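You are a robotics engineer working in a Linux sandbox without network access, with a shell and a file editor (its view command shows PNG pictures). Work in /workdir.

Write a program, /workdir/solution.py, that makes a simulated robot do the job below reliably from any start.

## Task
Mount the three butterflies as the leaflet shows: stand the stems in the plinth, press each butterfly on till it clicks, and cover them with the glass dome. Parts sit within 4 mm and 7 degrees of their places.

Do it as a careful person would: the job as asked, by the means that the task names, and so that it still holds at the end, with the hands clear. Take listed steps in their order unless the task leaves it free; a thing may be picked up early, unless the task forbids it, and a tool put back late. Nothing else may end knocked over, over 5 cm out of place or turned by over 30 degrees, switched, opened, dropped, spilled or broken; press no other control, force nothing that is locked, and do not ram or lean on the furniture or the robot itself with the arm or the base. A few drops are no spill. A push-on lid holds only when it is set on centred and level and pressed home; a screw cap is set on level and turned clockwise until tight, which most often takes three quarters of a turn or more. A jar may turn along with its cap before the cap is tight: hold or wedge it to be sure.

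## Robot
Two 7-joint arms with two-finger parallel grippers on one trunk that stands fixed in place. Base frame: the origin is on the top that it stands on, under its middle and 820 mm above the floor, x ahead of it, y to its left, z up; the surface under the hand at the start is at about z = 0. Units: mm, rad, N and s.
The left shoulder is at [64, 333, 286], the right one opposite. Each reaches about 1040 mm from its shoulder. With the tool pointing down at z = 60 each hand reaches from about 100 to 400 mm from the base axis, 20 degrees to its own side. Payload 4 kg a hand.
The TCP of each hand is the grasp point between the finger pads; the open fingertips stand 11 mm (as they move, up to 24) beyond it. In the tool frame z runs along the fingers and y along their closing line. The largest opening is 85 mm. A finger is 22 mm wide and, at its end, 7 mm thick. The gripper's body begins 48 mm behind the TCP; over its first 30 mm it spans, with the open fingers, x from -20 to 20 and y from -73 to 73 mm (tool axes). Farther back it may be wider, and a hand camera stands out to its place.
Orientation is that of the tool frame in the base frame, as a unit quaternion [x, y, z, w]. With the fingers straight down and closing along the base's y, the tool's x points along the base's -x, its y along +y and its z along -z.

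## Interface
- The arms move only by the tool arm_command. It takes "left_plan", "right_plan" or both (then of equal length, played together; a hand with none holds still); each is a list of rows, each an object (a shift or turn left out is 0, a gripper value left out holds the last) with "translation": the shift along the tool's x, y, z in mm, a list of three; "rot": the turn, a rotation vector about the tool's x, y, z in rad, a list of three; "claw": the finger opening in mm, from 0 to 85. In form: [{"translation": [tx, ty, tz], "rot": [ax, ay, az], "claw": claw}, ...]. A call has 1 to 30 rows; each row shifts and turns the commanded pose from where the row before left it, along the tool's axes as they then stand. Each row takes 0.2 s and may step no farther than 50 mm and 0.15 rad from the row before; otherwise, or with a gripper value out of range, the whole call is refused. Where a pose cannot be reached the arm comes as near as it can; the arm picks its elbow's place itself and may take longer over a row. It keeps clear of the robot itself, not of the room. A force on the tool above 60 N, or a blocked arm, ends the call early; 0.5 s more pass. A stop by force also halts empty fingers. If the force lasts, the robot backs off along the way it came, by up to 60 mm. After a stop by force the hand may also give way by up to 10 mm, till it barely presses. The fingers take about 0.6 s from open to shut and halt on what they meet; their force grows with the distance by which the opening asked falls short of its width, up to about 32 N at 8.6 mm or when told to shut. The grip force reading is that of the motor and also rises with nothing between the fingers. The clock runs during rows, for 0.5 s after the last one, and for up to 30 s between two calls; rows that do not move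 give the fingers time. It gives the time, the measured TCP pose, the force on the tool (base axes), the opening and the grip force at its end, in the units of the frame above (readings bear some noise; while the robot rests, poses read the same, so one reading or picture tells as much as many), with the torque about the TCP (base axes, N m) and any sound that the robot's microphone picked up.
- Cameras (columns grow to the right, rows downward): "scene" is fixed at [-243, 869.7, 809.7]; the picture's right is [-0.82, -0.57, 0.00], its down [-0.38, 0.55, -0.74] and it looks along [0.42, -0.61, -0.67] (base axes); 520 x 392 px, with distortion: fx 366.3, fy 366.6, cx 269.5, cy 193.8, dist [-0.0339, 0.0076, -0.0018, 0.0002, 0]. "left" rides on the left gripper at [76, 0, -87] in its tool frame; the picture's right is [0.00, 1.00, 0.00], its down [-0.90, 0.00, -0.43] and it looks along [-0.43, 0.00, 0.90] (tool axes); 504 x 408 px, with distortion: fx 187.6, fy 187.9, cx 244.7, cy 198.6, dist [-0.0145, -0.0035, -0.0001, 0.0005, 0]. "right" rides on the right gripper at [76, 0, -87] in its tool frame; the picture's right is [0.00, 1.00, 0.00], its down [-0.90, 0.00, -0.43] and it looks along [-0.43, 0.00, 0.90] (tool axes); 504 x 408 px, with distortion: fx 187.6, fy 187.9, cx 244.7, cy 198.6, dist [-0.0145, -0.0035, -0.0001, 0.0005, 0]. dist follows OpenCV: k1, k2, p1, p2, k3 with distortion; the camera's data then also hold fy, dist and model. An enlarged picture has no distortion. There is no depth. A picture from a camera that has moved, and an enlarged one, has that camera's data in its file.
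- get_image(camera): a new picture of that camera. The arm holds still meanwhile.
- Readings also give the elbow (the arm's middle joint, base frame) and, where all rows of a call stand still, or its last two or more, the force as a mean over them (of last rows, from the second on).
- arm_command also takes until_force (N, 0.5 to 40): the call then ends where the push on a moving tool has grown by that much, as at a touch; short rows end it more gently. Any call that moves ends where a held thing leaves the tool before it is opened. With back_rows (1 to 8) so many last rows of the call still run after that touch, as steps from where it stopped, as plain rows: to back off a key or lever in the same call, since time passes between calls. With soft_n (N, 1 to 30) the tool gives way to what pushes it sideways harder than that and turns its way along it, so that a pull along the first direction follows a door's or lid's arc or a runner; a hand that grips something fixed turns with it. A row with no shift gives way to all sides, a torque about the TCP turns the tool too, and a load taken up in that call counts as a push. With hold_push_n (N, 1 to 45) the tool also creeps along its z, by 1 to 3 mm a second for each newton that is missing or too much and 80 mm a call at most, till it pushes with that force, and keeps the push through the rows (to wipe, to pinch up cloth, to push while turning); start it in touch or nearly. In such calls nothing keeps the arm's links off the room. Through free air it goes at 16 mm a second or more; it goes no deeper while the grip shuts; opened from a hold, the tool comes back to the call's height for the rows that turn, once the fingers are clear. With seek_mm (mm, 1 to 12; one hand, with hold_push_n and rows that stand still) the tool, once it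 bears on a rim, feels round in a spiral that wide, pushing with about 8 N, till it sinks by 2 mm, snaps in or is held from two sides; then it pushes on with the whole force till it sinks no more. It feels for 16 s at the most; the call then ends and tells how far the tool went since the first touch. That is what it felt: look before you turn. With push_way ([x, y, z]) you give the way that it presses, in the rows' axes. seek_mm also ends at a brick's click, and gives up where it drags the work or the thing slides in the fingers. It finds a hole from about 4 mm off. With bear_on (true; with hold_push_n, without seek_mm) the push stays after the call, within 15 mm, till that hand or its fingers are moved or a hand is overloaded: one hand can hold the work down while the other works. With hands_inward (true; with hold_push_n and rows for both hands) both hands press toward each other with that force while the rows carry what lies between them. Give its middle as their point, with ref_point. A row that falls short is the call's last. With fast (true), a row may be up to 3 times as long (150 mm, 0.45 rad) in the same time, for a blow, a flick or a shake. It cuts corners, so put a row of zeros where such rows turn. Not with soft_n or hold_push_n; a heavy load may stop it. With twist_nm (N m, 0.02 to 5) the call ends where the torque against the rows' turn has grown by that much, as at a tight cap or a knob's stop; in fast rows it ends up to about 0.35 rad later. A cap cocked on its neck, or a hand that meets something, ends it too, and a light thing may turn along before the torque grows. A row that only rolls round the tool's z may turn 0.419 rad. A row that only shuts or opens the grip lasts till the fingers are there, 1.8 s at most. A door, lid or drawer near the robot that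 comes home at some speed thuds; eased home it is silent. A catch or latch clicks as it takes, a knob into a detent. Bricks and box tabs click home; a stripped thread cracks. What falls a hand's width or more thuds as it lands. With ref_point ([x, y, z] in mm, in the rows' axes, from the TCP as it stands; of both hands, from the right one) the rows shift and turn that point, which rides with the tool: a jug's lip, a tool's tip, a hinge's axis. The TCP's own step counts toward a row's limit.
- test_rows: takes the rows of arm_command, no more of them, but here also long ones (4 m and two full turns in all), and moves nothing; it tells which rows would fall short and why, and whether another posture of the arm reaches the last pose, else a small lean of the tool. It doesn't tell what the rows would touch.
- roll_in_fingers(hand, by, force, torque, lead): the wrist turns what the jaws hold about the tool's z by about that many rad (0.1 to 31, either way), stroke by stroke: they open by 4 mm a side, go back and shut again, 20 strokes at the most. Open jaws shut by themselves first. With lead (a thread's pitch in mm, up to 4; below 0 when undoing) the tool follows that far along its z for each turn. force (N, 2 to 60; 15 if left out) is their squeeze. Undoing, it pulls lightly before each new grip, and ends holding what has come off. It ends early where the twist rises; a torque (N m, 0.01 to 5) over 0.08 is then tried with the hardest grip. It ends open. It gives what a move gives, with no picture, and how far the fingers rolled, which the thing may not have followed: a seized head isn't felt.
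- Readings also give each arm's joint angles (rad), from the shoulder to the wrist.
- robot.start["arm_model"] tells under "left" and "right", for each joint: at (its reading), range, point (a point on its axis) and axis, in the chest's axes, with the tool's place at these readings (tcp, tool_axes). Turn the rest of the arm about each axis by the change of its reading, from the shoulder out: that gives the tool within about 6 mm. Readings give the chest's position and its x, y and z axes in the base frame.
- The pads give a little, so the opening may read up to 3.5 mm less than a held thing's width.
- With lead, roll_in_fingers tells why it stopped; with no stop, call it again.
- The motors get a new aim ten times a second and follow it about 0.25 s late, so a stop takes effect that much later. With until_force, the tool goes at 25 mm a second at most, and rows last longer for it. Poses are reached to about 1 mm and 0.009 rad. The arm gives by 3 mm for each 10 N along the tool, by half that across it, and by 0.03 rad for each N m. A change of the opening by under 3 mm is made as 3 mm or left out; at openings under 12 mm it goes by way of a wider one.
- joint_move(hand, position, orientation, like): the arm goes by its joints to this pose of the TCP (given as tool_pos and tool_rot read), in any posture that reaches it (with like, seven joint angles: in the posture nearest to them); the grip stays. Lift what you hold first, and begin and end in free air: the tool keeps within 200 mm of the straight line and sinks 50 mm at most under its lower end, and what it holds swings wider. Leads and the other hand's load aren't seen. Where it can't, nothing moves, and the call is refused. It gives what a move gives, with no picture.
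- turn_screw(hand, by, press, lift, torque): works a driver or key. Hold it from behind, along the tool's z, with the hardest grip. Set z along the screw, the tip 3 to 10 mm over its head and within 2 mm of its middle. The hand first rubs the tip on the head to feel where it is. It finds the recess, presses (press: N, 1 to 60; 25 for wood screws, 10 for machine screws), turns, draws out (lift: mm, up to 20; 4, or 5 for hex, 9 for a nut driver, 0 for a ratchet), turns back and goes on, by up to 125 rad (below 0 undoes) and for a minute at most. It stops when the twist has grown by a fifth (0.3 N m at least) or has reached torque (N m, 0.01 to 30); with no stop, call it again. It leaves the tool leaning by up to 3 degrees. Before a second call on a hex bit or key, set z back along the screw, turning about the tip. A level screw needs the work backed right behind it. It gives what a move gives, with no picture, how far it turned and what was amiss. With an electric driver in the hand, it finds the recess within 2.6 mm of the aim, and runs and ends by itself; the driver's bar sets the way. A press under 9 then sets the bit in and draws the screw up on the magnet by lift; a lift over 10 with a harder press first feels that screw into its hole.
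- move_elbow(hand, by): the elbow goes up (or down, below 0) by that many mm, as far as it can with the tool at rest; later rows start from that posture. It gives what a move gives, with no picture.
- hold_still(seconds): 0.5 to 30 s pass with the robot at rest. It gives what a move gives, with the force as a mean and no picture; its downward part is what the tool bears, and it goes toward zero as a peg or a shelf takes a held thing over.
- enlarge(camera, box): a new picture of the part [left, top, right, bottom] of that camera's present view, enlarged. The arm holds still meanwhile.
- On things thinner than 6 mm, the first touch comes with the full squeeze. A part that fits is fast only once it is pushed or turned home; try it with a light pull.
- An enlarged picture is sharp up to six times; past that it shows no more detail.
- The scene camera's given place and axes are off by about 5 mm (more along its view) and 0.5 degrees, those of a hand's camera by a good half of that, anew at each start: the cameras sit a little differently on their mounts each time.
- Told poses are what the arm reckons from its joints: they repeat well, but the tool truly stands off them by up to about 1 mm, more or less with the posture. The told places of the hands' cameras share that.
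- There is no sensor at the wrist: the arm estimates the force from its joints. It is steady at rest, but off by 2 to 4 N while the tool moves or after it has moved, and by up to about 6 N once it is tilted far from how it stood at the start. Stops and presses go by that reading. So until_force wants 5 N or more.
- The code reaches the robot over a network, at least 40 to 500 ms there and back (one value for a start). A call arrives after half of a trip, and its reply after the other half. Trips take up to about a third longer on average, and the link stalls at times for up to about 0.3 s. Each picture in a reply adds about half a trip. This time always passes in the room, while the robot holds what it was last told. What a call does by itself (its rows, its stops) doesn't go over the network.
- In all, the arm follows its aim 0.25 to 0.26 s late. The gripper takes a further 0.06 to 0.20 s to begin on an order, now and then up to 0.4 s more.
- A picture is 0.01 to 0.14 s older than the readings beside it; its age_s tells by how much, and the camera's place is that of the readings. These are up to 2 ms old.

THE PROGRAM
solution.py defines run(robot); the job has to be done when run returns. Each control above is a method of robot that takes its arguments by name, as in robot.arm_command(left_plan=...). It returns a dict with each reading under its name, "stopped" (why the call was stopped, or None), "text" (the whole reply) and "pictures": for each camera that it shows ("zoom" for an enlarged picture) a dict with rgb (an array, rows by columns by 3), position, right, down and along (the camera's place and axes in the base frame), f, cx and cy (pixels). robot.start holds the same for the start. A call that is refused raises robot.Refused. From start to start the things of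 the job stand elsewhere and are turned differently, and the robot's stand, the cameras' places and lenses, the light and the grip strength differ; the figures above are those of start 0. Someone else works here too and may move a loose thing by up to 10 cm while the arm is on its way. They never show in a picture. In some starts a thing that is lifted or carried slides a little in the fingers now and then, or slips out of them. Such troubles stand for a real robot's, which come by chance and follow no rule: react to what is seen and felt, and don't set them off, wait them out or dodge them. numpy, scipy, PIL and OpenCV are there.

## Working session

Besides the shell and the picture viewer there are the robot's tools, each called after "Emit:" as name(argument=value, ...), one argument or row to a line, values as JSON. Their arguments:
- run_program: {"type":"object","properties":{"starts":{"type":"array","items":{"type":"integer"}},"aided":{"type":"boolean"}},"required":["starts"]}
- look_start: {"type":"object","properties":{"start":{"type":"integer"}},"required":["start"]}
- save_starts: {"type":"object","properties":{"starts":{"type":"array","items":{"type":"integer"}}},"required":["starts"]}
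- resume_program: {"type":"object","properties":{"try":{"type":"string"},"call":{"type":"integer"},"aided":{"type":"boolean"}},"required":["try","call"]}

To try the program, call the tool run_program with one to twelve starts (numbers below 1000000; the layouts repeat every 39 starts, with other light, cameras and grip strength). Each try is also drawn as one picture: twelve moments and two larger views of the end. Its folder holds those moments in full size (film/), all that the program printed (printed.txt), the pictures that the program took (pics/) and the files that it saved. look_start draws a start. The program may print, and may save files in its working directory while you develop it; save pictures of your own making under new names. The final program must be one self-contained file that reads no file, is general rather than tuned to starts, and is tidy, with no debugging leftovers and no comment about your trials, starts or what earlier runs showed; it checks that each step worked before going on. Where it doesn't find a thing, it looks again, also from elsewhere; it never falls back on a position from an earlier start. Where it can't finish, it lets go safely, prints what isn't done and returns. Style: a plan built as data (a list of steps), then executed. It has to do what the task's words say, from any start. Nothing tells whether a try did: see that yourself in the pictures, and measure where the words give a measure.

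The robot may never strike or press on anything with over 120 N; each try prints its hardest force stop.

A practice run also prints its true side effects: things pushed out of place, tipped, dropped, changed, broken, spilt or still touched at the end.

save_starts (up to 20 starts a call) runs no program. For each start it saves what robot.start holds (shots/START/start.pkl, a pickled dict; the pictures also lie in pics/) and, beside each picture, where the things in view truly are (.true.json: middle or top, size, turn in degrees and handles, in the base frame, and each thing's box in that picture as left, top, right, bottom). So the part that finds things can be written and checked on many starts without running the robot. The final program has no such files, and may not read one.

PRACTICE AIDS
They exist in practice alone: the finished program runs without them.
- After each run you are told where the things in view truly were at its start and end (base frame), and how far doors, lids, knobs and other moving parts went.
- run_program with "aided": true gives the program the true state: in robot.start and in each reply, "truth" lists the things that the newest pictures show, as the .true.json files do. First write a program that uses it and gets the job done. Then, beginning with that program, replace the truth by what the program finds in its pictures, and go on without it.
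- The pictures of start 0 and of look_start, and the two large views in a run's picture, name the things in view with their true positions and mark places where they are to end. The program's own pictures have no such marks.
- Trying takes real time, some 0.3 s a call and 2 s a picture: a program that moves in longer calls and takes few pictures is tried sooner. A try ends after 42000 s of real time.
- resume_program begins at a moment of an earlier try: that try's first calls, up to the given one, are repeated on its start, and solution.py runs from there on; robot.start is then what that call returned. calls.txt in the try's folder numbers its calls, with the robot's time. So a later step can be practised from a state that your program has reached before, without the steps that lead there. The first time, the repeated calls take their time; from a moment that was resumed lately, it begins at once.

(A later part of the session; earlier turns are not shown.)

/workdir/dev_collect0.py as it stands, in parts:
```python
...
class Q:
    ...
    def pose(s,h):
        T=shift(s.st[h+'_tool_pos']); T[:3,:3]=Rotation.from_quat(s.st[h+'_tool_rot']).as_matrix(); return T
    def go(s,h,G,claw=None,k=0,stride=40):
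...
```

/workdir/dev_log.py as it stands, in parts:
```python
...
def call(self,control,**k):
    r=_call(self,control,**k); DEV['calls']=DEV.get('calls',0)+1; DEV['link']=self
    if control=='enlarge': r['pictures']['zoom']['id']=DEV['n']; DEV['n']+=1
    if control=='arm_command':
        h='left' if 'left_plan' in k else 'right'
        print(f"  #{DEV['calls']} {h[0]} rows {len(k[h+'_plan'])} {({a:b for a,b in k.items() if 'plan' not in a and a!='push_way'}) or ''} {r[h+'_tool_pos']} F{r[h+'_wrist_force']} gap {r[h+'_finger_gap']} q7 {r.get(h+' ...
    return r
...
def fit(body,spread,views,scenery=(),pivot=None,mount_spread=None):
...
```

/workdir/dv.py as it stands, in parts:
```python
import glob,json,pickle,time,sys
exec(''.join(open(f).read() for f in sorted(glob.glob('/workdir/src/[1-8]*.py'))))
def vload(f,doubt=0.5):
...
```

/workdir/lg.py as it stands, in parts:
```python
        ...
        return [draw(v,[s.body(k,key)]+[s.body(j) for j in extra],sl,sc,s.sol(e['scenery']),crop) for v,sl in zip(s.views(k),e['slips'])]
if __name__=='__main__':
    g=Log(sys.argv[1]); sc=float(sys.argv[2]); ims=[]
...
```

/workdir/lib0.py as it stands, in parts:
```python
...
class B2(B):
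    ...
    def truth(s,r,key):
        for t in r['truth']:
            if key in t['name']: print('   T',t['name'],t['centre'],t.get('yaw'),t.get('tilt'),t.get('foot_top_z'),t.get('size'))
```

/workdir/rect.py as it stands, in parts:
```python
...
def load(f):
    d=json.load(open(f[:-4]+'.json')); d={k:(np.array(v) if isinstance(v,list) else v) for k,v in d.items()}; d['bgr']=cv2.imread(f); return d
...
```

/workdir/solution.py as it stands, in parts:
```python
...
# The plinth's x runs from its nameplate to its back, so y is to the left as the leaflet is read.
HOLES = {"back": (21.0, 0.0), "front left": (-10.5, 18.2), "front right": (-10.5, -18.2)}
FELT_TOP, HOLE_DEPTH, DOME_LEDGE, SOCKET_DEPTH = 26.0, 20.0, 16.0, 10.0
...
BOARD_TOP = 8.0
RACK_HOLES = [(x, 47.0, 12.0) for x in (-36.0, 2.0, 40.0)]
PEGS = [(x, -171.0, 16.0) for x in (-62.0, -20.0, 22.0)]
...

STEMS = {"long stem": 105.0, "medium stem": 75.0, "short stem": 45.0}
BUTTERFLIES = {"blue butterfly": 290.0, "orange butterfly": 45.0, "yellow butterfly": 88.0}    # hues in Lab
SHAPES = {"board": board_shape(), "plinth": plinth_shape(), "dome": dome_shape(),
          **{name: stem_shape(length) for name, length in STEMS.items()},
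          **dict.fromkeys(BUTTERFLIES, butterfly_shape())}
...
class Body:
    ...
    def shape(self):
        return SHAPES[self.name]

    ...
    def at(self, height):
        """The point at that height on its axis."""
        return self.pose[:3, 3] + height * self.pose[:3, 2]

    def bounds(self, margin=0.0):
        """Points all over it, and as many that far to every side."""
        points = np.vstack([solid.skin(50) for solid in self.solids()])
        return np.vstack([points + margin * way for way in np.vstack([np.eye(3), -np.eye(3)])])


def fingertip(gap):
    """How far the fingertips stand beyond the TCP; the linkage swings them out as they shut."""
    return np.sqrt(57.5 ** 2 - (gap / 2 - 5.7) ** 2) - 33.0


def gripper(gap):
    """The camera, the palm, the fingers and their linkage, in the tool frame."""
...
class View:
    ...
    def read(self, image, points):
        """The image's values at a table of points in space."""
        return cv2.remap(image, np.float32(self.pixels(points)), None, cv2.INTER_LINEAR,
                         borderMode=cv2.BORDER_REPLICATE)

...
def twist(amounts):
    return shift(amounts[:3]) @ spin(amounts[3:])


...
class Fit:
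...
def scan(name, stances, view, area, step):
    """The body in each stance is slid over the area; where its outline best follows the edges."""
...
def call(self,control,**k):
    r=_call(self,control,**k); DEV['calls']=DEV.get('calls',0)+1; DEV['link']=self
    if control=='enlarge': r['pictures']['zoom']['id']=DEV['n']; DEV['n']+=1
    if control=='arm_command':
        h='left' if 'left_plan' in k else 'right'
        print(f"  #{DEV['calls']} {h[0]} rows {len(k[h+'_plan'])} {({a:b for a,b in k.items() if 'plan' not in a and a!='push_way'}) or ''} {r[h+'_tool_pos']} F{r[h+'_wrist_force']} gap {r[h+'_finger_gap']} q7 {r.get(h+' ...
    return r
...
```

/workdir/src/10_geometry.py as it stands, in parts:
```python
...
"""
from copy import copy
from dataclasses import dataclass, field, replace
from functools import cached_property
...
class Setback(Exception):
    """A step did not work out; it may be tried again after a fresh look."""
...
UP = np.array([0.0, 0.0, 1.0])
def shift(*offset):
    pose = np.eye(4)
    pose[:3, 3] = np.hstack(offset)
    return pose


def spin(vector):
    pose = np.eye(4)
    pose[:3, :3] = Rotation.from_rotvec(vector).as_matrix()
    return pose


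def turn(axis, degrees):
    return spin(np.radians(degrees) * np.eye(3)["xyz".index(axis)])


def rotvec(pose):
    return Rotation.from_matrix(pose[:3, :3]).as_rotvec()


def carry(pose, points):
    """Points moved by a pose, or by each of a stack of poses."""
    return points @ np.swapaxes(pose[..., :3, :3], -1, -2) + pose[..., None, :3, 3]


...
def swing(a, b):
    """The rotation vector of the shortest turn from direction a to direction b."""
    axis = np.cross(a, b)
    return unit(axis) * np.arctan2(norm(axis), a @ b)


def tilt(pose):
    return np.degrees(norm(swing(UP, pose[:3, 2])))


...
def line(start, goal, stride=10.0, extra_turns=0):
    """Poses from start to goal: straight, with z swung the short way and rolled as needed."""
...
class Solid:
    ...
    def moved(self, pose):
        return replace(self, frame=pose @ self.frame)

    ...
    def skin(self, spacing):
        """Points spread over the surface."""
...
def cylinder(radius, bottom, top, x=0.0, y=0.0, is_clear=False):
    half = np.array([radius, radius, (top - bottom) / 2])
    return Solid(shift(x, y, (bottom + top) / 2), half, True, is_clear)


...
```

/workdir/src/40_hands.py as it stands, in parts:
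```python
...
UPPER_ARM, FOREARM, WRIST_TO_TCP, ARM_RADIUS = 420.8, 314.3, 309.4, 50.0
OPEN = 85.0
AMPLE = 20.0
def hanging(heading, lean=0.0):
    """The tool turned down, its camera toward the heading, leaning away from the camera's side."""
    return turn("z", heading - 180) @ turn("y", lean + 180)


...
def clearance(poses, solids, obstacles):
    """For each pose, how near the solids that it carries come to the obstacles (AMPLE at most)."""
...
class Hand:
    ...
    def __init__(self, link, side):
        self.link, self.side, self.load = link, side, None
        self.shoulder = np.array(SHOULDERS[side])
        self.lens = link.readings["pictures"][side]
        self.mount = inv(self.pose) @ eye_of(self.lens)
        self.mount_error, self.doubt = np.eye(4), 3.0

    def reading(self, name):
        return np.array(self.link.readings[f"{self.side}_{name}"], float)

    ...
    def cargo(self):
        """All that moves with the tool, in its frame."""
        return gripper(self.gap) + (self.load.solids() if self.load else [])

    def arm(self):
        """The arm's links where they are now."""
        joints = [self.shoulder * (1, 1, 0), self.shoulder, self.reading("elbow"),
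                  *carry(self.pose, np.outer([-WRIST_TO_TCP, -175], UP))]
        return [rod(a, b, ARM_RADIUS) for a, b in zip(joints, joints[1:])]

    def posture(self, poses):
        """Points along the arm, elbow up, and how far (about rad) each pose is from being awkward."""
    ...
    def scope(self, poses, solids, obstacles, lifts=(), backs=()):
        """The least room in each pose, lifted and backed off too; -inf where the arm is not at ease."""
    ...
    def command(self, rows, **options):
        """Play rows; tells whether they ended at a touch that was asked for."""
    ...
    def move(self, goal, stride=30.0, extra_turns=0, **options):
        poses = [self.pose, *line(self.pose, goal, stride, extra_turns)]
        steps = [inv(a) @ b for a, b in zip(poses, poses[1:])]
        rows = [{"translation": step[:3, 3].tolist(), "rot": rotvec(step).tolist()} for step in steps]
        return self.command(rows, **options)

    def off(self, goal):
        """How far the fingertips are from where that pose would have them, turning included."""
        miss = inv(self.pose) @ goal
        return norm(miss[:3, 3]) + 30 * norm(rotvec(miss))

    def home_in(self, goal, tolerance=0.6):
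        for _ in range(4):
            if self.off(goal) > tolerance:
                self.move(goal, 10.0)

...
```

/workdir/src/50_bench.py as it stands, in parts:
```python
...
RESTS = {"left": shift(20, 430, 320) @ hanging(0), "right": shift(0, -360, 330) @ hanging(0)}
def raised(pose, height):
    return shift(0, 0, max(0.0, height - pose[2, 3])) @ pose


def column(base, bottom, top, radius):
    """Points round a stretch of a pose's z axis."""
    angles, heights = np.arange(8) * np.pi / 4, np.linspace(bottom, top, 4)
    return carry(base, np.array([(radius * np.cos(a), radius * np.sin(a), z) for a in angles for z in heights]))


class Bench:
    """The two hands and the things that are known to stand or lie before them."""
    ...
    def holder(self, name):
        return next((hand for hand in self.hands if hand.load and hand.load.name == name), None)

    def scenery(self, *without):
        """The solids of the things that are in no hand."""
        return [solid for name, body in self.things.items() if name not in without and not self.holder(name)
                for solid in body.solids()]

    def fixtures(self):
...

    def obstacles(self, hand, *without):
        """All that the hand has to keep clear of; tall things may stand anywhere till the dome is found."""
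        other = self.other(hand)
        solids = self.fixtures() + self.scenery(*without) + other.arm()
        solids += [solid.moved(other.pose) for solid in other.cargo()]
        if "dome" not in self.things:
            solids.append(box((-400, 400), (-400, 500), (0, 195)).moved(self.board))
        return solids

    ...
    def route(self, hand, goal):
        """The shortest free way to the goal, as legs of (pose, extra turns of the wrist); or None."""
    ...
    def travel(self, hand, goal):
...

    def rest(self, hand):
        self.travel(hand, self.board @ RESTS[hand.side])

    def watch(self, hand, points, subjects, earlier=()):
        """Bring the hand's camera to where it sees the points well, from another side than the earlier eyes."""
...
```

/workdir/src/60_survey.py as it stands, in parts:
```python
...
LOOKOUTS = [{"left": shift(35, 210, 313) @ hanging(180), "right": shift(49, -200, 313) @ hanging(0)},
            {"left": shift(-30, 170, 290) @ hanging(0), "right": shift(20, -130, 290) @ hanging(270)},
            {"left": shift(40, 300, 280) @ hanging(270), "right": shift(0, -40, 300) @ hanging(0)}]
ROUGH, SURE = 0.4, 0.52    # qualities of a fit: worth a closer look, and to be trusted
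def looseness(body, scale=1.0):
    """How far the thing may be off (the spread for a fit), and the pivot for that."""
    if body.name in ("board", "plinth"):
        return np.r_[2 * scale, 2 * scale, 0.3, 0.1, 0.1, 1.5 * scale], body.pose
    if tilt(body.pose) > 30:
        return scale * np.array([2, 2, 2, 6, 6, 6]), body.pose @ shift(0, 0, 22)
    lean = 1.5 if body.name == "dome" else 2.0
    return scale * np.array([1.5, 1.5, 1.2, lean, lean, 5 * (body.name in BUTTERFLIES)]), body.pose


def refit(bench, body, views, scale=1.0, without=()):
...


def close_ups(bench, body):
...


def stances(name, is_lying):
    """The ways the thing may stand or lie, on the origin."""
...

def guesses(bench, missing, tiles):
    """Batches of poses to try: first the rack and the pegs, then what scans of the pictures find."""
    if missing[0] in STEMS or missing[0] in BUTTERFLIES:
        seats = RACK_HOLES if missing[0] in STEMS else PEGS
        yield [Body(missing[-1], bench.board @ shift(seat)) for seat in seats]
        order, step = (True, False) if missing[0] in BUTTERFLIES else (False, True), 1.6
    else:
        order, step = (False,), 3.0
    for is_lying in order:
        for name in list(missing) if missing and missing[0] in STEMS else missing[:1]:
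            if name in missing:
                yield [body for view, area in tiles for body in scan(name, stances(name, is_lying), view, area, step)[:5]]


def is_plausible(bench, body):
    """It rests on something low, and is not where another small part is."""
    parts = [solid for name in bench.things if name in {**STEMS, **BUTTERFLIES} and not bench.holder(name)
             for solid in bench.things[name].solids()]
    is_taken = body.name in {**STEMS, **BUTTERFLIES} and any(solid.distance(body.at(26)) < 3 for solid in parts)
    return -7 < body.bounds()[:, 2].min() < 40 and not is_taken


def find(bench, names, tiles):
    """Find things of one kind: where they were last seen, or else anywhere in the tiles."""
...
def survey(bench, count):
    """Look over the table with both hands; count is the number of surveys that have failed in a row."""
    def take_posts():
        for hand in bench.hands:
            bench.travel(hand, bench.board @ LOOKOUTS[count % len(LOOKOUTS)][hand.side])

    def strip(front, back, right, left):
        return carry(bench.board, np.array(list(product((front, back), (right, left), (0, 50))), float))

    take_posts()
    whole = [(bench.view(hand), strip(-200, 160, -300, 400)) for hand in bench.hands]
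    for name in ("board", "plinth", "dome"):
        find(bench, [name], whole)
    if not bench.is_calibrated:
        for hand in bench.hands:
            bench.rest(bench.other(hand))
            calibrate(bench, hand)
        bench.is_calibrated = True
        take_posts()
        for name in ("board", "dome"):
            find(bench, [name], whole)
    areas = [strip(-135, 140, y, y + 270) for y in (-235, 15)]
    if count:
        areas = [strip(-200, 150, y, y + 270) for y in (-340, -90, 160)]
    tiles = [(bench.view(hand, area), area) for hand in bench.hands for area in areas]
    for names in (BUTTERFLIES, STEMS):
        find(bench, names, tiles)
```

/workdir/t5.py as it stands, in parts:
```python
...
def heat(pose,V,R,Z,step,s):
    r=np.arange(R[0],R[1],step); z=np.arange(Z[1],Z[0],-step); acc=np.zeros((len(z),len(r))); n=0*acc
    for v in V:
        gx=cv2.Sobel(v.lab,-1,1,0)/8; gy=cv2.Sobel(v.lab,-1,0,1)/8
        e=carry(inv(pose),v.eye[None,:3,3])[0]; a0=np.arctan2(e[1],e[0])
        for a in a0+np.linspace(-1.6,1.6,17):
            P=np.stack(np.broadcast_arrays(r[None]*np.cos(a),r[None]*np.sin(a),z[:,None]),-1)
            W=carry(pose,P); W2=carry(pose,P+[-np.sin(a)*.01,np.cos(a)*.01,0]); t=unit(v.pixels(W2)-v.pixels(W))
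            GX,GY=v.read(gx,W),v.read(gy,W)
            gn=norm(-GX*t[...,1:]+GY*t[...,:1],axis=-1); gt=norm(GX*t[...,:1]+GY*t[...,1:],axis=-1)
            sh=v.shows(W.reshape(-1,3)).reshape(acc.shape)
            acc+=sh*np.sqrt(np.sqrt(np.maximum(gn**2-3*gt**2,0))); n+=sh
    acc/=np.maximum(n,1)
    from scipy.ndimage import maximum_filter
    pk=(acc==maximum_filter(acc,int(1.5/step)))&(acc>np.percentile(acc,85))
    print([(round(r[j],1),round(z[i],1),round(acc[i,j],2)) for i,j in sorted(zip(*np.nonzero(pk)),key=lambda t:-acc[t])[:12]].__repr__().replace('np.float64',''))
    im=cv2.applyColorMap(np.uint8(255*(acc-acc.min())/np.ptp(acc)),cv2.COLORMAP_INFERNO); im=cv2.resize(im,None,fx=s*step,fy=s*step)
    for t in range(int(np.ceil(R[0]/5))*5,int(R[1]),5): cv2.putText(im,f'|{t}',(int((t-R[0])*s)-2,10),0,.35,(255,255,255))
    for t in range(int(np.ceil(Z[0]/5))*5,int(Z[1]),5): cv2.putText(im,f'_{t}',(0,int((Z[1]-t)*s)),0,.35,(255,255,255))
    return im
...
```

```bash
cd /workdir && python3 - <<'E'
import re
s=open('src/50_bench.py').read()
s=s.replace('''    def scenery(self, *without):
        """The solids of the things that are in no hand."""
        return [solid for name, body in self.things.items() if name not in without and not self.holder(name)
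                for solid in body.solids()]
''','''    def body(self, name):
        return self.holder(name).held if self.holder(name) else self.things[name]

    def scenery(self, *without):
        return [solid for name in self.things if name not in without for solid in self.body(name).solids()]
''')
s=s.replace('''        """All that the hand has to keep clear of; tall things may stand anywhere till the dome is found."""
        other = self.other(hand)
        solids = self.fixtures() + self.scenery(*without) + other.arm()
        solids += [solid.moved(other.pose) for solid in other.cargo()]
''','''        """What the hand has to keep clear of, but for the things or hands named.

        Till the dome is found it may stand anywhere.
        """
        other = self.other(hand)
        solids = self.fixtures() + self.scenery(*without, hand.load and hand.load.name)
        if other.side not in without:
            solids += other.arm() + [solid.moved(other.pose) for solid in gripper(other.gap)]
''')
s=s.replace('''    def rest(self, hand):
        self.travel(hand, self.board @ RESTS[hand.side])
''','''    def stand_by(self, hand, posts=RESTS):
        """Go to the hand's post over the board, higher with the dome, and open it if it is empty."""
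        self.travel(hand, self.board @ shift(0, 0, 80 * (self.holder("dome") is hand)) @ posts[hand.side])
        if not hand.load and hand.gap < OPEN - 3:
            hand.grip(OPEN)
''')
s=s.replace('''def column(base, bottom, top, radius):
    """Points round a stretch of a pose's z axis."""
    angles, heights = np.arange(8) * np.pi / 4, np.linspace(bottom, top, 4)
    return carry(base, np.array([(radius * np.cos(a), radius * np.sin(a), z) for a in angles for z in heights]))


''','')
open('src/50_bench.py','w').write(s)

s=open('src/60_survey.py').read()
s=s.replace("bench.travel(hand, bench.board @ LOOKOUTS[count % len(LOOKOUTS)][hand.side])","bench.stand_by(hand, LOOKOUTS[count % len(LOOKOUTS)])")
s=s.replace("bench.rest(","bench.stand_by(")
s=s.replace("return np.r_[2 * scale, 2 * scale, 0.3, 0.1, 0.1, 1.5 * scale], body.pose","return np.r_[2 * scale, 2 * scale, 0.3, 0, 0, 1.5 * scale], body.pose")
a=s.index("def guesses"); b=s.index("def is_plausible")
s=s[:a]+'''def guesses(bench, missing, tiles):
    """Batches of poses to try while things are missing: the rack and the pegs, then what scans find."""
    if missing[0] in STEMS:
        seats, searches, step = RACK_HOLES, list(product((False, True), missing)), 1.6
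    elif missing[0] in BUTTERFLIES:
        seats, searches, step = PEGS, list(product((True, False), missing[-1:])), 1.6
    else:
        seats, searches, step = [], [(False, missing[0])], 3.0
    yield [Body(missing[-1], bench.board @ shift(seat)) for seat in seats]
    for is_lying, name in searches:
        if name in missing:
            yield [body for view, area in tiles
                   for body in scan(name, stances(name, is_lying), view, area, step)[:5]]


'''+s[b:]
open('src/60_survey.py','w').write(s)
E
cat > src/70_handling.py <<'E'


# ------------------------------------------------------------------------------------ handling

PLAY = 10.0        # how much wider than a part the fingers open round it
STAND_OFF = 50.0   # how far from a grip the fingers begin and end their straight way


@dataclass
class Grips:
    """Ways to hold a part: the tool's poses in its frame, the drawback of each, the width of the hold."""
    poses: np.ndarray
    costs: np.ndarray
    width: float


def top_grips(name):
    """From above, with the tool leaning across its closing line; a butterfly is held by its faces."""
    leans = np.arange(-40, 41, 10)
    if name in STEMS:
        floor, width = max(34, STEMS[name] - 22), 6.0
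    elif name in BUTTERFLIES:
        floor, width = 16, 4.8
    else:
        floor, width, leans = 161, 24.0, np.arange(-20, 21, 10)
    poses = [shift(0, 0, floor + 6 * np.tan(np.radians(abs(lean)))) @ hanging(90, lean)
             @ shift(0, 0, -fingertip(width)) for lean in leans]
    return Grips(np.array(poses), (leans / 20) ** 2, width)


def side_grips(name):
    """For a part that lies: across a stem's collar or a butterfly's socket, leaving its top free."""
    middle, offset = (26.5, 8.0) if name in STEMS else (6.0, 5.5)
    ways = list(product((0,) if name in STEMS else range(-30, 31, 10), range(-20, 21, 5), (0, 180)))
    poses = [shift(0, 0, middle) @ turn("z", roll) @ turn("y", 90 + pitch)
             @ shift(offset, 0, 3.0 - fingertip(12.6)) @ turn("z", flip) for roll, pitch, flip in ways]
    return Grips(np.array(poses), np.array([np.hypot(roll, pitch) / 15 for roll, pitch, _ in ways]), 12.6)


def present_grip(hand):
    return Grips(inv(hand.load.pose)[None], np.zeros(1), hand.gap)


def backed(pose, distance=STAND_OFF):
    return pose @ shift(0, 0, -distance)


def reach(bench, hand, place, grips, lift, *without):
    """For each grip, the best tool pose that has the part at that place, and its merit (-inf for none)."""
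    yaws = np.array([turn("z", yaw) for yaw in np.arange(0, 360, place.shape.symmetry)])
    poses = (place.pose @ yaws @ grips.poses[:, None]).reshape(-1, 4, 4)
    solids = gripper(grips.width + PLAY)
    obstacles = bench.obstacles(hand, place.name, bench.other(hand).side, *without)
    merits, free = np.full(len(poses), -np.inf), poses[:, 2, 2] < -0.6
    for test, most, weight in ((poses, 8, 1.0), (backed(poses, 20), AMPLE, 0.3), (backed(poses), AMPLE, 0.1),
                               (shift(lift * UP) @ poses, AMPLE, 0.1)):
        free &= hand.ease(test) > 0
        room = np.zeros(len(poses))
        room[free] = np.minimum(hand.room(test[free], solids, obstacles), most)
        free &= room > 0.8
        merits = np.where(free, np.maximum(merits, 0) + weight * room, -np.inf)
    merits += 6 * np.minimum(hand.ease(poses), 0.5) + 0.5 * poses[:, :3, 0] @ hand.pose[:3, 0]
    merits = merits.reshape(len(grips.poses), -1) - grips.costs[:, None]
    return merits.max(1), poses.reshape(*merits.shape, 4, 4)[np.arange(len(merits)), merits.argmax(1)]


def take(bench, hand, body, pose, width):
    """Go near the tool pose, look where the part now is, and shut the fingers on it."""
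    bench.stand_by(hand) if hand.gap < 0 else None
    grip = inv(body.pose) @ pose
    bench.travel(hand, backed(pose), width + PLAY)
    views = close_ups(bench, body)
    views[bench.hands.index(hand)].doubt = 0.3
    result = refit(bench, body, views, 1.3)
    if result.quality < SURE - 0.05:
        raise Setback(f"the {body.name} is not where it was")
    pose = result.body.pose @ grip
    hand.move(backed(pose, 35), 10.0)
    if hand.move(pose, 4.0, until_force=10):
        if hand.off(pose) > 4:
            raise Setback(f"the fingers met something on their way to the {body.name}")
        hand.move(backed(hand.pose, 1.0))
    else:
        hand.home_in(pose, 1.2)
    hand.grip(0)
    if not width - 3 < hand.gap < width + 2.5:
        hand.grip(width + PLAY)
        raise Setback(f"the fingers did not get hold of the {body.name}")
    giver, hand.load = bench.holder(body.name), Body(body.name, inv(grip))
    if giver:
        let_go(bench, giver)


def let_go(bench, hand):
    bench.things[hand.load.name], hand.load = hand.held, None
    hand.grip(min(hand.gap + PLAY + 0.5, OPEN))
    hand.move(backed(hand.pose), 10.0)


def hand_over(bench, giver, worths):
    """Pass a part that is held from the side to the other hand; worths rates that hand's top grips."""
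    taker, name = bench.other(giver), giver.load.name
    grips, side = top_grips(name), np.sign(giver.shoulder[1])
    poses = np.array([shift(x, y, 260) @ turn("z", bearing) @ turn("x", -side * lean) @ hanging(heading)
                      for x, y, bearing, lean, heading
                      in product((330, 400), (0, -100), (-30, 0, 30), (30, 45, 60), range(0, 360, 30))])
    poses = poses[giver.scope(poses, giver.cargo(), bench.obstacles(giver, taker.side), backs=[STAND_OFF]) >= AMPLE]
    choices = []
    for (grip, worth), yaw in product(zip(grips.poses, worths), np.arange(0, 360, max(SHAPES[name].symmetry, 45))):
        link = giver.load.pose @ turn("z", yaw) @ grip
        room = clearance(np.array([backed(link, back) for back in (0, 25, 50)]), gripper(grips.width + PLAY),
                         gripper(giver.gap) + gripper(giver.gap + PLAY)).min()
        ease = np.min([giver.ease(poses), taker.ease(poses @ link), taker.ease(backed(poses @ link))], axis=0)
        apart = norm(giver.posture(poses)[0][:, None] - taker.posture(poses @ link)[0][:, :, None], axis=3).min((1, 2))
        fine = (room > 1) & (ease > 0.1) & (apart > 2 * ARM_RADIUS + AMPLE)
        choices += [(worth + 2 * min(room, 5) + 10 * spare, pose, link) for pose, spare in zip(poses[fine], ease[fine])]
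    bench.stand_by(taker)
    for _, pose, link in sorted(choices, key=lambda choice: -choice[0])[:50]:
        obstacles = bench.obstacles(taker, name, giver.side)
        if taker.scope([pose @ link], gripper(OPEN), obstacles, backs=[STAND_OFF])[0] >= AMPLE and bench.route(giver, pose):
            bench.travel(giver, pose)
            return take(bench, taker, giver.held, giver.pose @ link, grips.width)
    raise Setback(f"the {name} cannot be passed from hand to hand")


def free_places(bench, name):
    """Where the part could be put down: upright with room round it, or lying where it was found."""
    others = [bench.body(other).at(0) for other in bench.things if other not in (name, "board")]
    places = np.array([bench.board @ shift(x, y, BOARD_TOP if abs(x) < 80 and abs(y) < 185 else 0)
                       for x, y in product(range(-140, 71, 35), range(-175, 316, 35))])
    room = clearance(shift(15 * UP) @ places, SHAPES[name].solids, bench.fixtures() + bench.scenery(name))
    places = sorted(places[room > 14], key=lambda place: norm(place[:3, 3] - bench.things["plinth"].at(0)) / 5
                    - min(150, *(norm(place[:3, 3] - other) for other in others)))
    was = bench.things[name]
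    return [Body(name, place) for place in places] + [was] * int(tilt(was.pose) > 45)


def put_down(bench, hand, is_handy=lambda place: True):
    """Put the load down on a free place, one that is handy if there is any."""
    bench.stand_by(bench.other(hand))
    places = free_places(bench, hand.load.name)
    for test, place in product((is_handy, lambda place: True), places):
        (merit,), (pose,) = reach(bench, hand, place, present_grip(hand), 30)
        if merit > -np.inf and test(place) and bench.route(hand, shift(30 * UP) @ pose):
            bench.travel(hand, shift(30 * UP) @ pose)
            hand.move(shift(-6 * UP) @ pose, 2.0, until_force=7)
            return let_go(bench, hand)
    raise Setback(f"there is no place to put the {hand.load.name} down")
E
cat > src/80_plan.py <<'E'


# ---------------------------------------------------------------------------------------- plan

@dataclass(frozen=True)
class Step:
    """One part is to be set on its base."""
    part: str
    base: str
    spot: tuple      # where the part's foot belongs, in the plinth's frame
    depth: float     # how far it slides into or over its base
    hovers: tuple    # the heights over its seat at which it is measured and lined up
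    clicks: bool = False

    def place(self, bench):
        """The part where it belongs."""
        return Body(self.part, bench.things["plinth"].pose @ shift(self.spot))

    def seat(self, bench):
        """Like its place, but on a stem it follows the stem's lean."""
        pose = self.place(bench).pose
        if self.base in STEMS:
            stem = bench.body(self.base)
            pose = shift(stem.at(STEMS[self.base] - self.depth)) @ spin(swing(UP, stem.pose[:3, 2])) @ shift(
                -pose[:3, 3]) @ pose
        return Body(self.part, pose)

    def is_seated(self, bench):
        if bench.holder(self.part) or not {self.part, self.base, "plinth"} <= set(bench.things):
            return False
        miss = inv(self.seat(bench).pose) @ bench.things[self.part].pose
        return norm(miss[:3, 3]) < 3.5 and tilt(miss) < 6

    def is_done(self, bench):
        if not self.clicks or not self.is_seated(bench):
            return self.is_seated(bench)
        body = bench.things[self.part]
        place = nearest_like(self.place(bench), body)
        angle = np.degrees(norm(rotvec(inv(place.pose) @ body.pose)))
        return self.part in bench.clicked and norm(place.at(22) - body.at(22)) < 2.8 and angle < 5


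def stand(stem, hole):
    return Step(stem, "plinth", (*HOLES[hole], FELT_TOP - HOLE_DEPTH), HOLE_DEPTH, (HOLE_DEPTH + 13,))


def press_on(butterfly, stem, hole):
    height = FELT_TOP - HOLE_DEPTH + STEMS[stem] - SOCKET_DEPTH
    return Step(butterfly, stem, (*HOLES[hole], height), SOCKET_DEPTH, (SOCKET_DEPTH + 13,), clicks=True)


PLAN = [
    stand("long stem", "back"),
    stand("medium stem", "front left"),
    stand("short stem", "front right"),
    press_on("yellow butterfly", "short stem", "front right"),
    press_on("orange butterfly", "medium stem", "front left"),
    press_on("blue butterfly", "long stem", "back"),
    Step("dome", "plinth", (0, 0, DOME_LEDGE), FELT_TOP - DOME_LEDGE, (148, 24)),
]
STEP_OF = {step.part: step for step in PLAN}


# ------------------------------------------------------------------------------------ mounting

DETOUR = -30.0    # the merit of a grip in which the part cannot be mounted


def nearest_like(place, body):
    """The place, turned about its axis as far toward the body as leaves its look unchanged."""
    (cosine, sine), step = (inv(place.pose) @ body.pose)[:2, 0], body.shape.symmetry
    return Body(place.name, place.pose @ turn("z", step * round(np.degrees(np.arctan2(sine, cosine)) / step)))


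def tool_for(hand, place, height=0.0):
    """The tool pose that has the load that high over the place."""
    return nearest_like(place, hand.held).pose @ shift(height * UP) @ inv(hand.load.pose)


def worths(bench, hand, step, *without):
    """How well the hand could mount the part in each of its top grips."""
    merits, _ = reach(bench, hand, step.place(bench), top_grips(step.part), step.hovers[0], *without)
    return np.maximum(merits, DETOUR)


def best_pick(bench, step, body, *without):
    """The merit, hand, tool pose and width of the best way to pick the part up for mounting."""
    is_lying = tilt(body.pose) > 45 and body.name != "dome"
    grips, choices = (side_grips if is_lying else top_grips)(body.name), []
    for hand in bench.hands:
        merits, poses = reach(bench, hand, body, grips, step.hovers[0], *without)
        merits += (worths(bench, bench.other(hand), step, *without).max() if is_lying
                   else worths(bench, hand, step, *without))
        choices.append((merits.max(), hand, poses[merits.argmax()], grips.width))
    return max(choices, key=lambda choice: choice[0])


def pick(bench, step):
    """Take hold of the step's part; the dome is put aside first if it is in the way."""
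    body = bench.things[step.part]
    merit, hand, pose, width = best_pick(bench, step, body)
    if merit < 10 and body.name != "dome" and best_pick(bench, step, body, "dome")[0] > merit + 5:
        put_aside(bench, pick_up(bench, STEP_OF["dome"]))
        merit, hand, pose, width = best_pick(bench, step, body)
    if merit == -np.inf:
        raise Setback(f"neither hand can get at the {body.name}")
    bench.stand_by(bench.other(hand))
    take(bench, hand, body, pose, width)
    return hand


def pick_up(bench, step):
    hand = pick(bench, step)
    hand.move(shift(step.hovers[0] * UP) @ hand.pose, 6.0)
    return hand


def put_aside(bench, hand):
    put_down(bench, hand, lambda place: best_pick(bench, STEP_OF[place.name], place)[0] > 10)


def fetch(bench, step):
    """Bring the part over its place, changing hands or grip till it is held in a way that fits there."""
    for _ in range(5):
        hand = bench.holder(step.part) or pick_up(bench, step)
        (merit,), (pose,) = reach(bench, hand, step.place(bench), present_grip(hand), step.hovers[0])
        if merit > -np.inf:
            bench.stand_by(bench.other(hand))
            hover = (step.seat(bench).pose @ shift(step.hovers[0] * UP) @ inv(step.place(bench).pose)) @ pose
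            bench.travel(hand, hover)
            return hand
        if abs(hand.load.pose[2, 2]) < 0.6:
            hand_over(bench, hand, worths(bench, bench.other(hand), step))
        else:
            put_aside(bench, hand)
    raise Setback(f"no grip on the {step.part} fits its place")


def display(bench, step):
    """Points all over the plinth, what stands on it, and the step's part."""
    names = ["plinth", step.part] + [earlier.part for earlier in PLAN[:PLAN.index(step)]]
    return np.vstack([bench.body(name).bounds(5) for name in names])


def register(bench, views):
    """Find the plinth in the views, and shift the views till they agree on where it is."""
    result = refit(bench, bench.things["plinth"], views)
    if result.quality < SURE:
        raise Setback("the plinth is not where it was")
    bench.things["plinth"] = result.body
    for view, slip in zip(views, result.slips):
        view.eye, view.doubt = view.eye @ twist(slip), 0.1


def find_stem(bench, name, views):
    """Measure how a stem leans in its hole."""
    place = STEP_OF[name].place(bench)
    return fit(place, [0.4, 0.4, 0.7, 2.5, 2.5, 0], views, bench.scenery(name), place.pose @ shift(0, 0, 10))


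def gauge(bench, hand, step):
    """Measure the held part and its base, in its hand's camera and from two sides with the other's."""
    watcher, held, seat = bench.other(hand), hand.held, step.seat(bench)
    size = held.shape.solids[0].half[0]
    mating = [cylinder(size, 0, 14).moved(held.pose), cylinder(size, step.depth - 8, step.depth + 1).moved(seat.pose)]
    points, views = np.vstack([solid.skin(max(size, 7)) for solid in mating]), []
    for _ in range(2):
        subjects = (step.part, step.base, "plinth")
        bench.watch(watcher, points, subjects, [view.eye[:3, 3] for view in views])
        views.append(bench.view(watcher, display(bench, step)))
    views.append(bench.view(hand, display(bench, step)))
    register(bench, views)
    if step.base in STEMS:
        result = find_stem(bench, step.base, views)
        if result.quality < SURE:
            raise Setback(f"the {step.base} is not in its hole")
        bench.things[step.base] = result.body
    for scale in (1, 3):
        pivot = hand.pose @ shift(0, 0, fingertip(hand.gap) - 8)
        result = fit(hand.held, [2 * scale, 1, 2 * scale, 1.5, 3 * scale, 2], views, bench.scenery(step.part), pivot)
        if result.quality > SURE:
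            hand.load = Body(step.part, inv(hand.pose) @ result.body.pose)
            return
    raise Setback(f"the {step.part} is not seen in the fingers")


def slide_home(bench, hand, step):
    """Lower the part along its seat's axis; tells whether it went in."""
    seat = step.seat(bench)
    hand.home_in(tool_for(hand, seat, step.depth + 3))
    for force in (7, 11):
        hand.move(tool_for(hand, seat, -4), 2.0, until_force=force)
        height = (inv(seat.pose) @ hand.held.pose)[2, 3]
        if height < 2.5:
            return True
    return False


def insert(bench, hand, step):
    for height in step.hovers + 3 * step.hovers[-1:]:
        for _ in range(3):
            hand.home_in(tool_for(hand, step.seat(bench), height), 1.5)
            gauge(bench, hand, step)
            if hand.off(tool_for(hand, step.seat(bench), height)) < 5:
                break
        if height != step.hovers[-1]:
            hand.home_in(tool_for(hand, step.seat(bench), height), 1.0)
        elif slide_home(bench, hand, step):
            return
        else:
            hand.move(shift(step.depth * UP) @ hand.pose, 5.0)
    raise Setback(f"the {step.part} does not slide into place")


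def straighten(bench, hand, step):
    """Bring a held butterfly upright over its stem's hole, at the height that it has."""
    goal = tool_for(hand, step.place(bench))
    goal[2, 3] += hand.held.at(0)[2] - step.place(bench).at(0)[2]
    hand.home_in(goal, 0.8)


def press(hand, has_clicked):
    """Push down ever harder till the click, along the way the arm gives so that it does not drift."""
    way = hand.pose[:3, :3].T @ -UP * (1, 1, 2)
    start, idle, pushes = hand.pose, hand.reading("wrist_force")[2], 0
    while not has_clicked() and hand.reading("wrist_force")[2] - idle < 48 and pushes < 22:
        hand.command([{"translation": way.tolist()}])
        pushes += 1
    sunk = (inv(start) @ hand.pose)[:3, 3] @ way / (way @ way)
    hand.command(2 * [{"translation": (way * min(sunk - pushes, 0) / 2).tolist()}])


def inspect(bench, step):
    """Look at all that is mounted up to this step."""
    views = [bench.view(hand, display(bench, step)) for hand in bench.hands]
    register(bench, views)
    for name in (earlier.part for earlier in PLAN[:PLAN.index(step) + 1]):
        result = find_stem(bench, name, views) if name in STEMS else refit(bench, bench.things[name], views, 1.3)
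        if result.quality > SURE:
            bench.things[name] = result.body
        elif name == step.part or result.seen.sum() > 0.8 and result.quality < ROUGH:
            raise Setback(f"the {name} is not seen in its place")
    if not step.is_done(bench):
        raise Setback(f"the {step.part} does not sit right")


def mount(bench, step):
    for hand in bench.hands:
        if hand.load and hand.load.name != step.part:
            put_aside(bench, hand)
    is_on_stem = step.clicks and step.is_seated(bench)
    hand, heard = pick(bench, step) if is_on_stem else fetch(bench, step), len(bench.link.sounds)

    def has_clicked():
        if any(word in sound for sound in bench.link.sounds[heard:] for word in ("snap", "click")):
            bench.clicked.add(step.part)
        return step.part in bench.clicked

    if not is_on_stem:
        insert(bench, hand, step)
    try:
        if is_on_stem:
            gauge(bench, hand, step)
        if step.clicks:
            straighten(bench, hand, step)
            press(hand, has_clicked)
            straighten(bench, hand, step)
    finally:
        let_go(bench, hand)
    inspect(bench, step)


# ------------------------------------------------------------------------------------- running

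PATIENCE = 12    # setbacks before the job is given up


def back_away(bench):
    """After a setback: forget a load that has gone, and draw both hands out of the work."""
    for hand in bench.hands:
        if hand.load and hand.gap < 1.5:
            hand.load = None
        lift = STEP_OF[hand.load.name].hovers[0] if hand.load else 0
        with suppress(Setback):
            if hand.room(hand.pose[None], hand.cargo(), bench.obstacles(hand))[0] < AMPLE:
                hand.move(shift(lift * UP) @ hand.pose if hand.load else backed(hand.pose), 10.0)


def run(robot):
    bench, setbacks, blind_surveys, is_fresh = Bench(robot), 0, 0, False
    while setbacks < PATIENCE and not all(step.is_done(bench) for step in PLAN) or not is_fresh and setbacks < PATIENCE:
        try:
            if is_fresh:
                mount(bench, next(step for step in PLAN if not step.is_done(bench)))
            else:
                blind_surveys += 1
                survey(bench, blind_surveys - 1)
                blind_surveys, is_fresh = 0, True
        except Setback as setback:
            print("Setback:", setback)
            setbacks, is_fresh = setbacks + 1, False
            back_away(bench)
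    for hand in bench.hands:
        with suppress(Setback):
            if hand.load:
                put_down(bench, hand)
            bench.stand_by(hand)
    undone = [step.part for step in PLAN if not step.is_done(bench)]
    print("Not mounted: " + ", ".join(undone) if undone else "The butterflies are mounted and covered.")
E
python3 - <<'E'
s=open('/workdir/src/10_geometry.py').read()
s=s.replace("from copy import copy\n","from contextlib import suppress\nfrom copy import copy\n")
open('/workdir/src/10_geometry.py','w').write(s)
s=open('/workdir/src/70_handling.py').read()
s=s.replace("    bench.stand_by(hand) if hand.gap < 0 else None\n","")
s=s.replace("    bench.travel(hand, backed(pose), width + PLAY)\n","    hand.grip(width + PLAY)\n    bench.travel(hand, backed(pose))\n")
open('/workdir/src/70_handling.py','w').write(s)
s=open('/workdir/src/40_hands.py').read()
s=s.replace("""        self.lens = link.readings["pictures"][side]
""","""        self.lens = link.readings["pictures"][side]
""")
open('/workdir/src/40_hands.py','w').write(s)
E
cat > build.sh <<'E'
#!/bin/sh
# build.sh [dev]
cd /workdir
if [ "$1" = dev ]; then cat src/[1-8]*.py dev_log.py > solution.py; else cat src/[1-8]*.py > solution.py; fi
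python3 -m py_compile solution.py && wc -l solution.py
E
chmod +x build.sh; ./build.sh dev
```

```text
1459 solution.py
```

```bash
cd /workdir && cat > mock.py <<'E'
"""kinematic mock: planning only"""
import sys,json,pickle,glob,time,traceback
G={}
exec(compile(''.join(open(f).read() for f in sorted(glob.glob('/workdir/src/[1-8]*.py'))),'/workdir/solution.py','exec'),G)
globals().update({k:v for k,v in G.items() if not k.startswith('__')})
np.set_printoptions(precision=1,suppress=True,linewidth=200)
def truth(s,rng):
    T={}
    for c in ['scene','left','right']:
        for t in json.load(open(f'/workdir/shots/{s}/pics/000_{c}.true.json'))['things']: T[t['name']]=t
    out={}
    for n in SHAPES:
        t=[t for k,t in T.items() if all(w in k for w in n.split()) and 'foot_top_z' in t and n not in('board','plinth')]
        if not t: continue
        t=t[0]; c=np.array(t['centre'],float); L=SHAPES[n].length
        if t['tilt']>45: out[n]=Body(n,shift(c)@turn('z',t['yaw']+90+180*rng.integers(2))@turn('y',t['tilt'])@shift(0,0,-L/2))
        else: out[n]=Body(n,shift(c[0],c[1],t['foot_top_z'][0])@turn('z',t['yaw']+90))
        if t['tilt']>45:
            z=out[n].at(6)[2]; 
    p=out['long stem'].at(0)
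    by=round((p[1]-47)/50)*50; bx=[x for x in (275,325) if min(abs(p[0]-x-h[0]) for h in RACK_HOLES)<2][0]
    out['board']=Body('board',shift(bx,by,0)); out['plinth']=Body('plinth',shift(bx,by-56,8))
    for n,b in out.items():
        if tilt(b.pose)>45:
            q=b.at(6); g=8 if abs(q[0]-bx)<95 and abs(q[1]-by)<200 else 0
            b.pose=shift(0,0,max(0,g+6.8-q[2]))@b.pose
    return out
class Robot:
    class Refused(Exception): pass
    def __init__(s,k):
        s.start=pickle.load(open(f'/workdir/shots/{k}/start.pkl','rb')); s.r=dict(s.start); s.rows=0; s.calls=0; s.worst=(99,); s.ease=9
    def arm_command(s,until_force=None,**k):
        s.calls+=1
        for h in s.bench.hands:
            P=h.pose; Ps=[P]
            for row in k.get(h.side+'_plan',[]):
                s.rows+=1
                t=np.array(row.get('translation',[0,0,0.])); r=np.array(row.get('rot',[0,0,0.]))
                assert norm(t)<=50 and norm(r)<=.15
                P=P@shift(t)@spin(r); Ps.append(P)
                if 'claw' in row: s.r[h.side+'_finger_gap']=row['claw'] or h.gap-PLAY
            s.r[h.side+'_tool_pos']=P[:3,3]; s.r[h.side+'_tool_rot']=Rotation.from_matrix(P[:3,:3]).as_quat()
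            if len(Ps)>1: s.r[h.side+'_elbow']=h.posture(P[None])[0][0,0]; s.ease=min(s.ease,h.ease(np.array(Ps)).min())
        return dict(s.r,stopped=None)
def trial(k,T=None,verbose=False):
    rng=np.random.default_rng(k); T=T or truth(k%1000,rng); R=Robot(k%1000%40); notes=[]
    def survey(bench,count):
        R.bench=bench
        for n,b in T.items(): bench.things.setdefault(n,b)
        for h in bench.hands: bench.stand_by(h,LOOKOUTS[count%3])
    G['survey']=survey
    class V:
        def __init__(s,h): s.eye=h.pose@h.mount
    Bench.view=lambda s,h,p=None:V(h)
    G['fit']=lambda body,spread,views,*a:Fit(body,np.ones(len(views)),np.ones(len(views)),np.zeros((len(views),6)))
    def slide(bench,hand,step): hand.move(tool_for(hand,step.seat(bench)),5.); return True
    G['slide_home']=slide
    G['press']=lambda hand,c:(hand.link.sounds.append('snap'),c())
    def wrap(n,f):
        def g(*a,**kw):
            if n=='take': notes.append(f"{a[1].side[0]}:{a[2].name.split()[0]}({tilt(a[3]@turn('x',180)):.0f})")
            elif n=='let_go': pass
            else: notes.append(n)
            return f(*a,**kw)
        G[n]=g
    for n in ('take','hand_over','put_down'): wrap(n,globals()[n])
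    G['print']=lambda *a:notes.append('['+' '.join(map(str,a))+']')
    G['PATIENCE']=2
    t=time.process_time()
    try: G['run'](R)
    except Exception: traceback.print_exc()
    print(k,T['board'].at(0)[:2],' '.join(notes).replace('[The butterflies are mounted and covered.]','OK'),f'calls {R.calls} rows {R.rows} ease {R.ease:.2f} cpu {time.process_time()-t:.0f}',flush=True)
if __name__=='__main__':
    for k in sys.argv[1:]: trial(int(k))
E
./build.sh; time python3 mock.py 0
```

```text
1416 solution.py
0 [ 275. -250.] r:long(10) l:medium(10) l:short(10) [Setback: the left hand has no free way] [Setback: the left hand has no free way] [Not mounted: yellow butterfly, orange butterfly, blue butterfly, dome] calls 58 rows 521 ease -0.15 cpu 25
real	0m26.285s
user	0m25.268s
sys	0m0.786s
```

```bash
cd /workdir && cat > t12.py <<'E'
from mock import *
_r=Bench.route
def route(s,hand,goal):
    L=_r(s,hand,goal)
    if L is None and sys._getframe(1).f_code.co_name=='travel':
        print('NO ROUTE',hand.side,sys._getframe(2).f_code.co_name,sys._getframe(3).f_code.co_name); o=s.other(hand)
        print(hand.pose[:3].T.ravel(),'\n',goal[:3].T.ravel(),'\n other',o.pose[:3].T.ravel())
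        ob=s.obstacles(hand); ends=np.array([hand.pose,goal]); print(hand.room(ends,hand.cargo(),ob),hand.ease(ends))
        for H in (0,150,250,350):
            st=[hand.pose,raised(hand.pose,H),raised(goal,H),goal]
            print(H,[(round(hand.room(line(a,b),hand.cargo(),ob).min(),1),[round(hand.ease(line(a,b,10,k)).min(),2) for k in (0,1,-1)]) for a,b in zip(st,st[1:])])
    return L
Bench.route=route
for k in sys.argv[1:]: trial(int(k))
E
python3 t12.py 0 | sed 's/np.float64//g'
```

```text
NO ROUTE left stand_by pick
[  -0.9   -0.5   -0.2   -0.5    0.9   -0.     0.2    0.1   -1.   253.3 -330.7  122.4] 
 [  1.   0.  -0.   0.  -1.   0.  -0.  -0.  -1. 295. 180. 320.] 
 other [   0.5    0.8   -0.3    0.9   -0.5   -0.    -0.2   -0.3   -0.9  311.2 -241.5  140.1]
[-21.1  20. ] [0.1 0.6]
0 [((-21.1), [(0.05), (-0.39), (-0.39)]), ((-30.6), [(0.09), (-0.38), (-0.38)]), ((20.0), [(0.58), (-0.38), (-0.38)])]
150 [((-28.3), [(0.01), (-0.38), (-0.38)]), ((-38.9), [(0.05), (-0.38), (-0.38)]), ((20.0), [(0.58), (-0.38), (-0.38)])]
250 [((-49.0), [(-0.18), (-0.38), (-0.39)]), ((-72.1), [(-0.15), (-0.39), (-0.38)]), ((20.0), [(0.58), (-0.38), (-0.38)])]
350 [((-67.5), [(-0.46), (-0.46), (-0.46)]), ((-92.3), [(-0.42), (-0.43), (-0.45)]), ((20.0), [(0.51), (-0.38), (-0.38)])]
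NO ROUTE left stand_by survey
[  -0.9   -0.5   -0.2   -0.5    0.9   -0.     0.2    0.1   -1.   245.8 -335.   171.6] 
 [ -1.   0.  -0.   0.   1.   0.   0.   0.  -1. 310. -40. 313.] 
 other [   0.5    0.8   -0.3    0.9   -0.5   -0.    -0.2   -0.3   -0.9  311.2 -241.5  140.1]
[-38.3  15.8] [-0.   0.5]
0 [((-38.3), [(-0.04), (-0.39), (-0.39)]), ((-78.8), [(0.01), (-0.38), (-0.39)]), ((15.8), [(0.52), (-0.38), (-0.38)])]
150 [((-38.3), [(-0.04), (-0.39), (-0.39)]), ((-78.8), [(0.01), (-0.38), (-0.39)]), ((15.8), [(0.52), (-0.38), (-0.38)])]
250 [((-53.1), [(-0.2), (-0.38), (-0.39)]), ((-93.2), [(-0.15), (-0.39), (-0.39)]), ((15.8), [(0.52), (-0.38), (-0.38)])]
350 [((-72.6), [(-0.47), (-0.47), (-0.47)]), ((-92.7), [(-0.42), (-0.47), (-0.47)]), ((12.0), [(0.44), (-0.38), (-0.38)])]
NO ROUTE left stand_by run
[  -0.9   -0.5   -0.2   -0.5    0.9   -0.     0.2    0.1   -1.   238.3 -339.3  220.8] 
 [  1.   0.  -0.   0.  -1.   0.  -0.  -0.  -1. 295. 180. 320.] 
 other [   0.5    0.8   -0.3    0.9   -0.5   -0.    -0.2   -0.3   -0.9  311.2 -241.5  140.1]
[-51.7  20. ] [-0.2  0.6]
0 [((-51.7), [(-0.15), (-0.38), (-0.38)]), ((-59.4), [(-0.12), (-0.38), (-0.38)]), ((20.0), [(0.58), (-0.38), (-0.38)])]
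150 [((-51.7), [(-0.15), (-0.38), (-0.38)]), ((-59.4), [(-0.12), (-0.38), (-0.38)]), ((20.0), [(0.58), (-0.38), (-0.38)])]
250 [((-56.4), [(-0.22), (-0.38), (-0.38)]), ((-65.7), [(-0.18), (-0.38), (-0.38)]), ((20.0), [(0.58), (-0.38), (-0.38)])]
350 [((-76.9), [(-0.49), (-0.49), (-0.49)]), ((-94.6), [(-0.46), (-0.47), (-0.48)]), ((20.0), [(0.51), (-0.38), (-0.38)])]
0 [ 275. -250.] r:long(10) l:medium(10) l:short(10) [Setback: the left hand has no free way] [Setback: the left hand has no free way] [Not mounted: yellow butterfly, orange butterfly, blue butterfly, dome] calls 58 rows 521 ease -0.15 cpu 26
```

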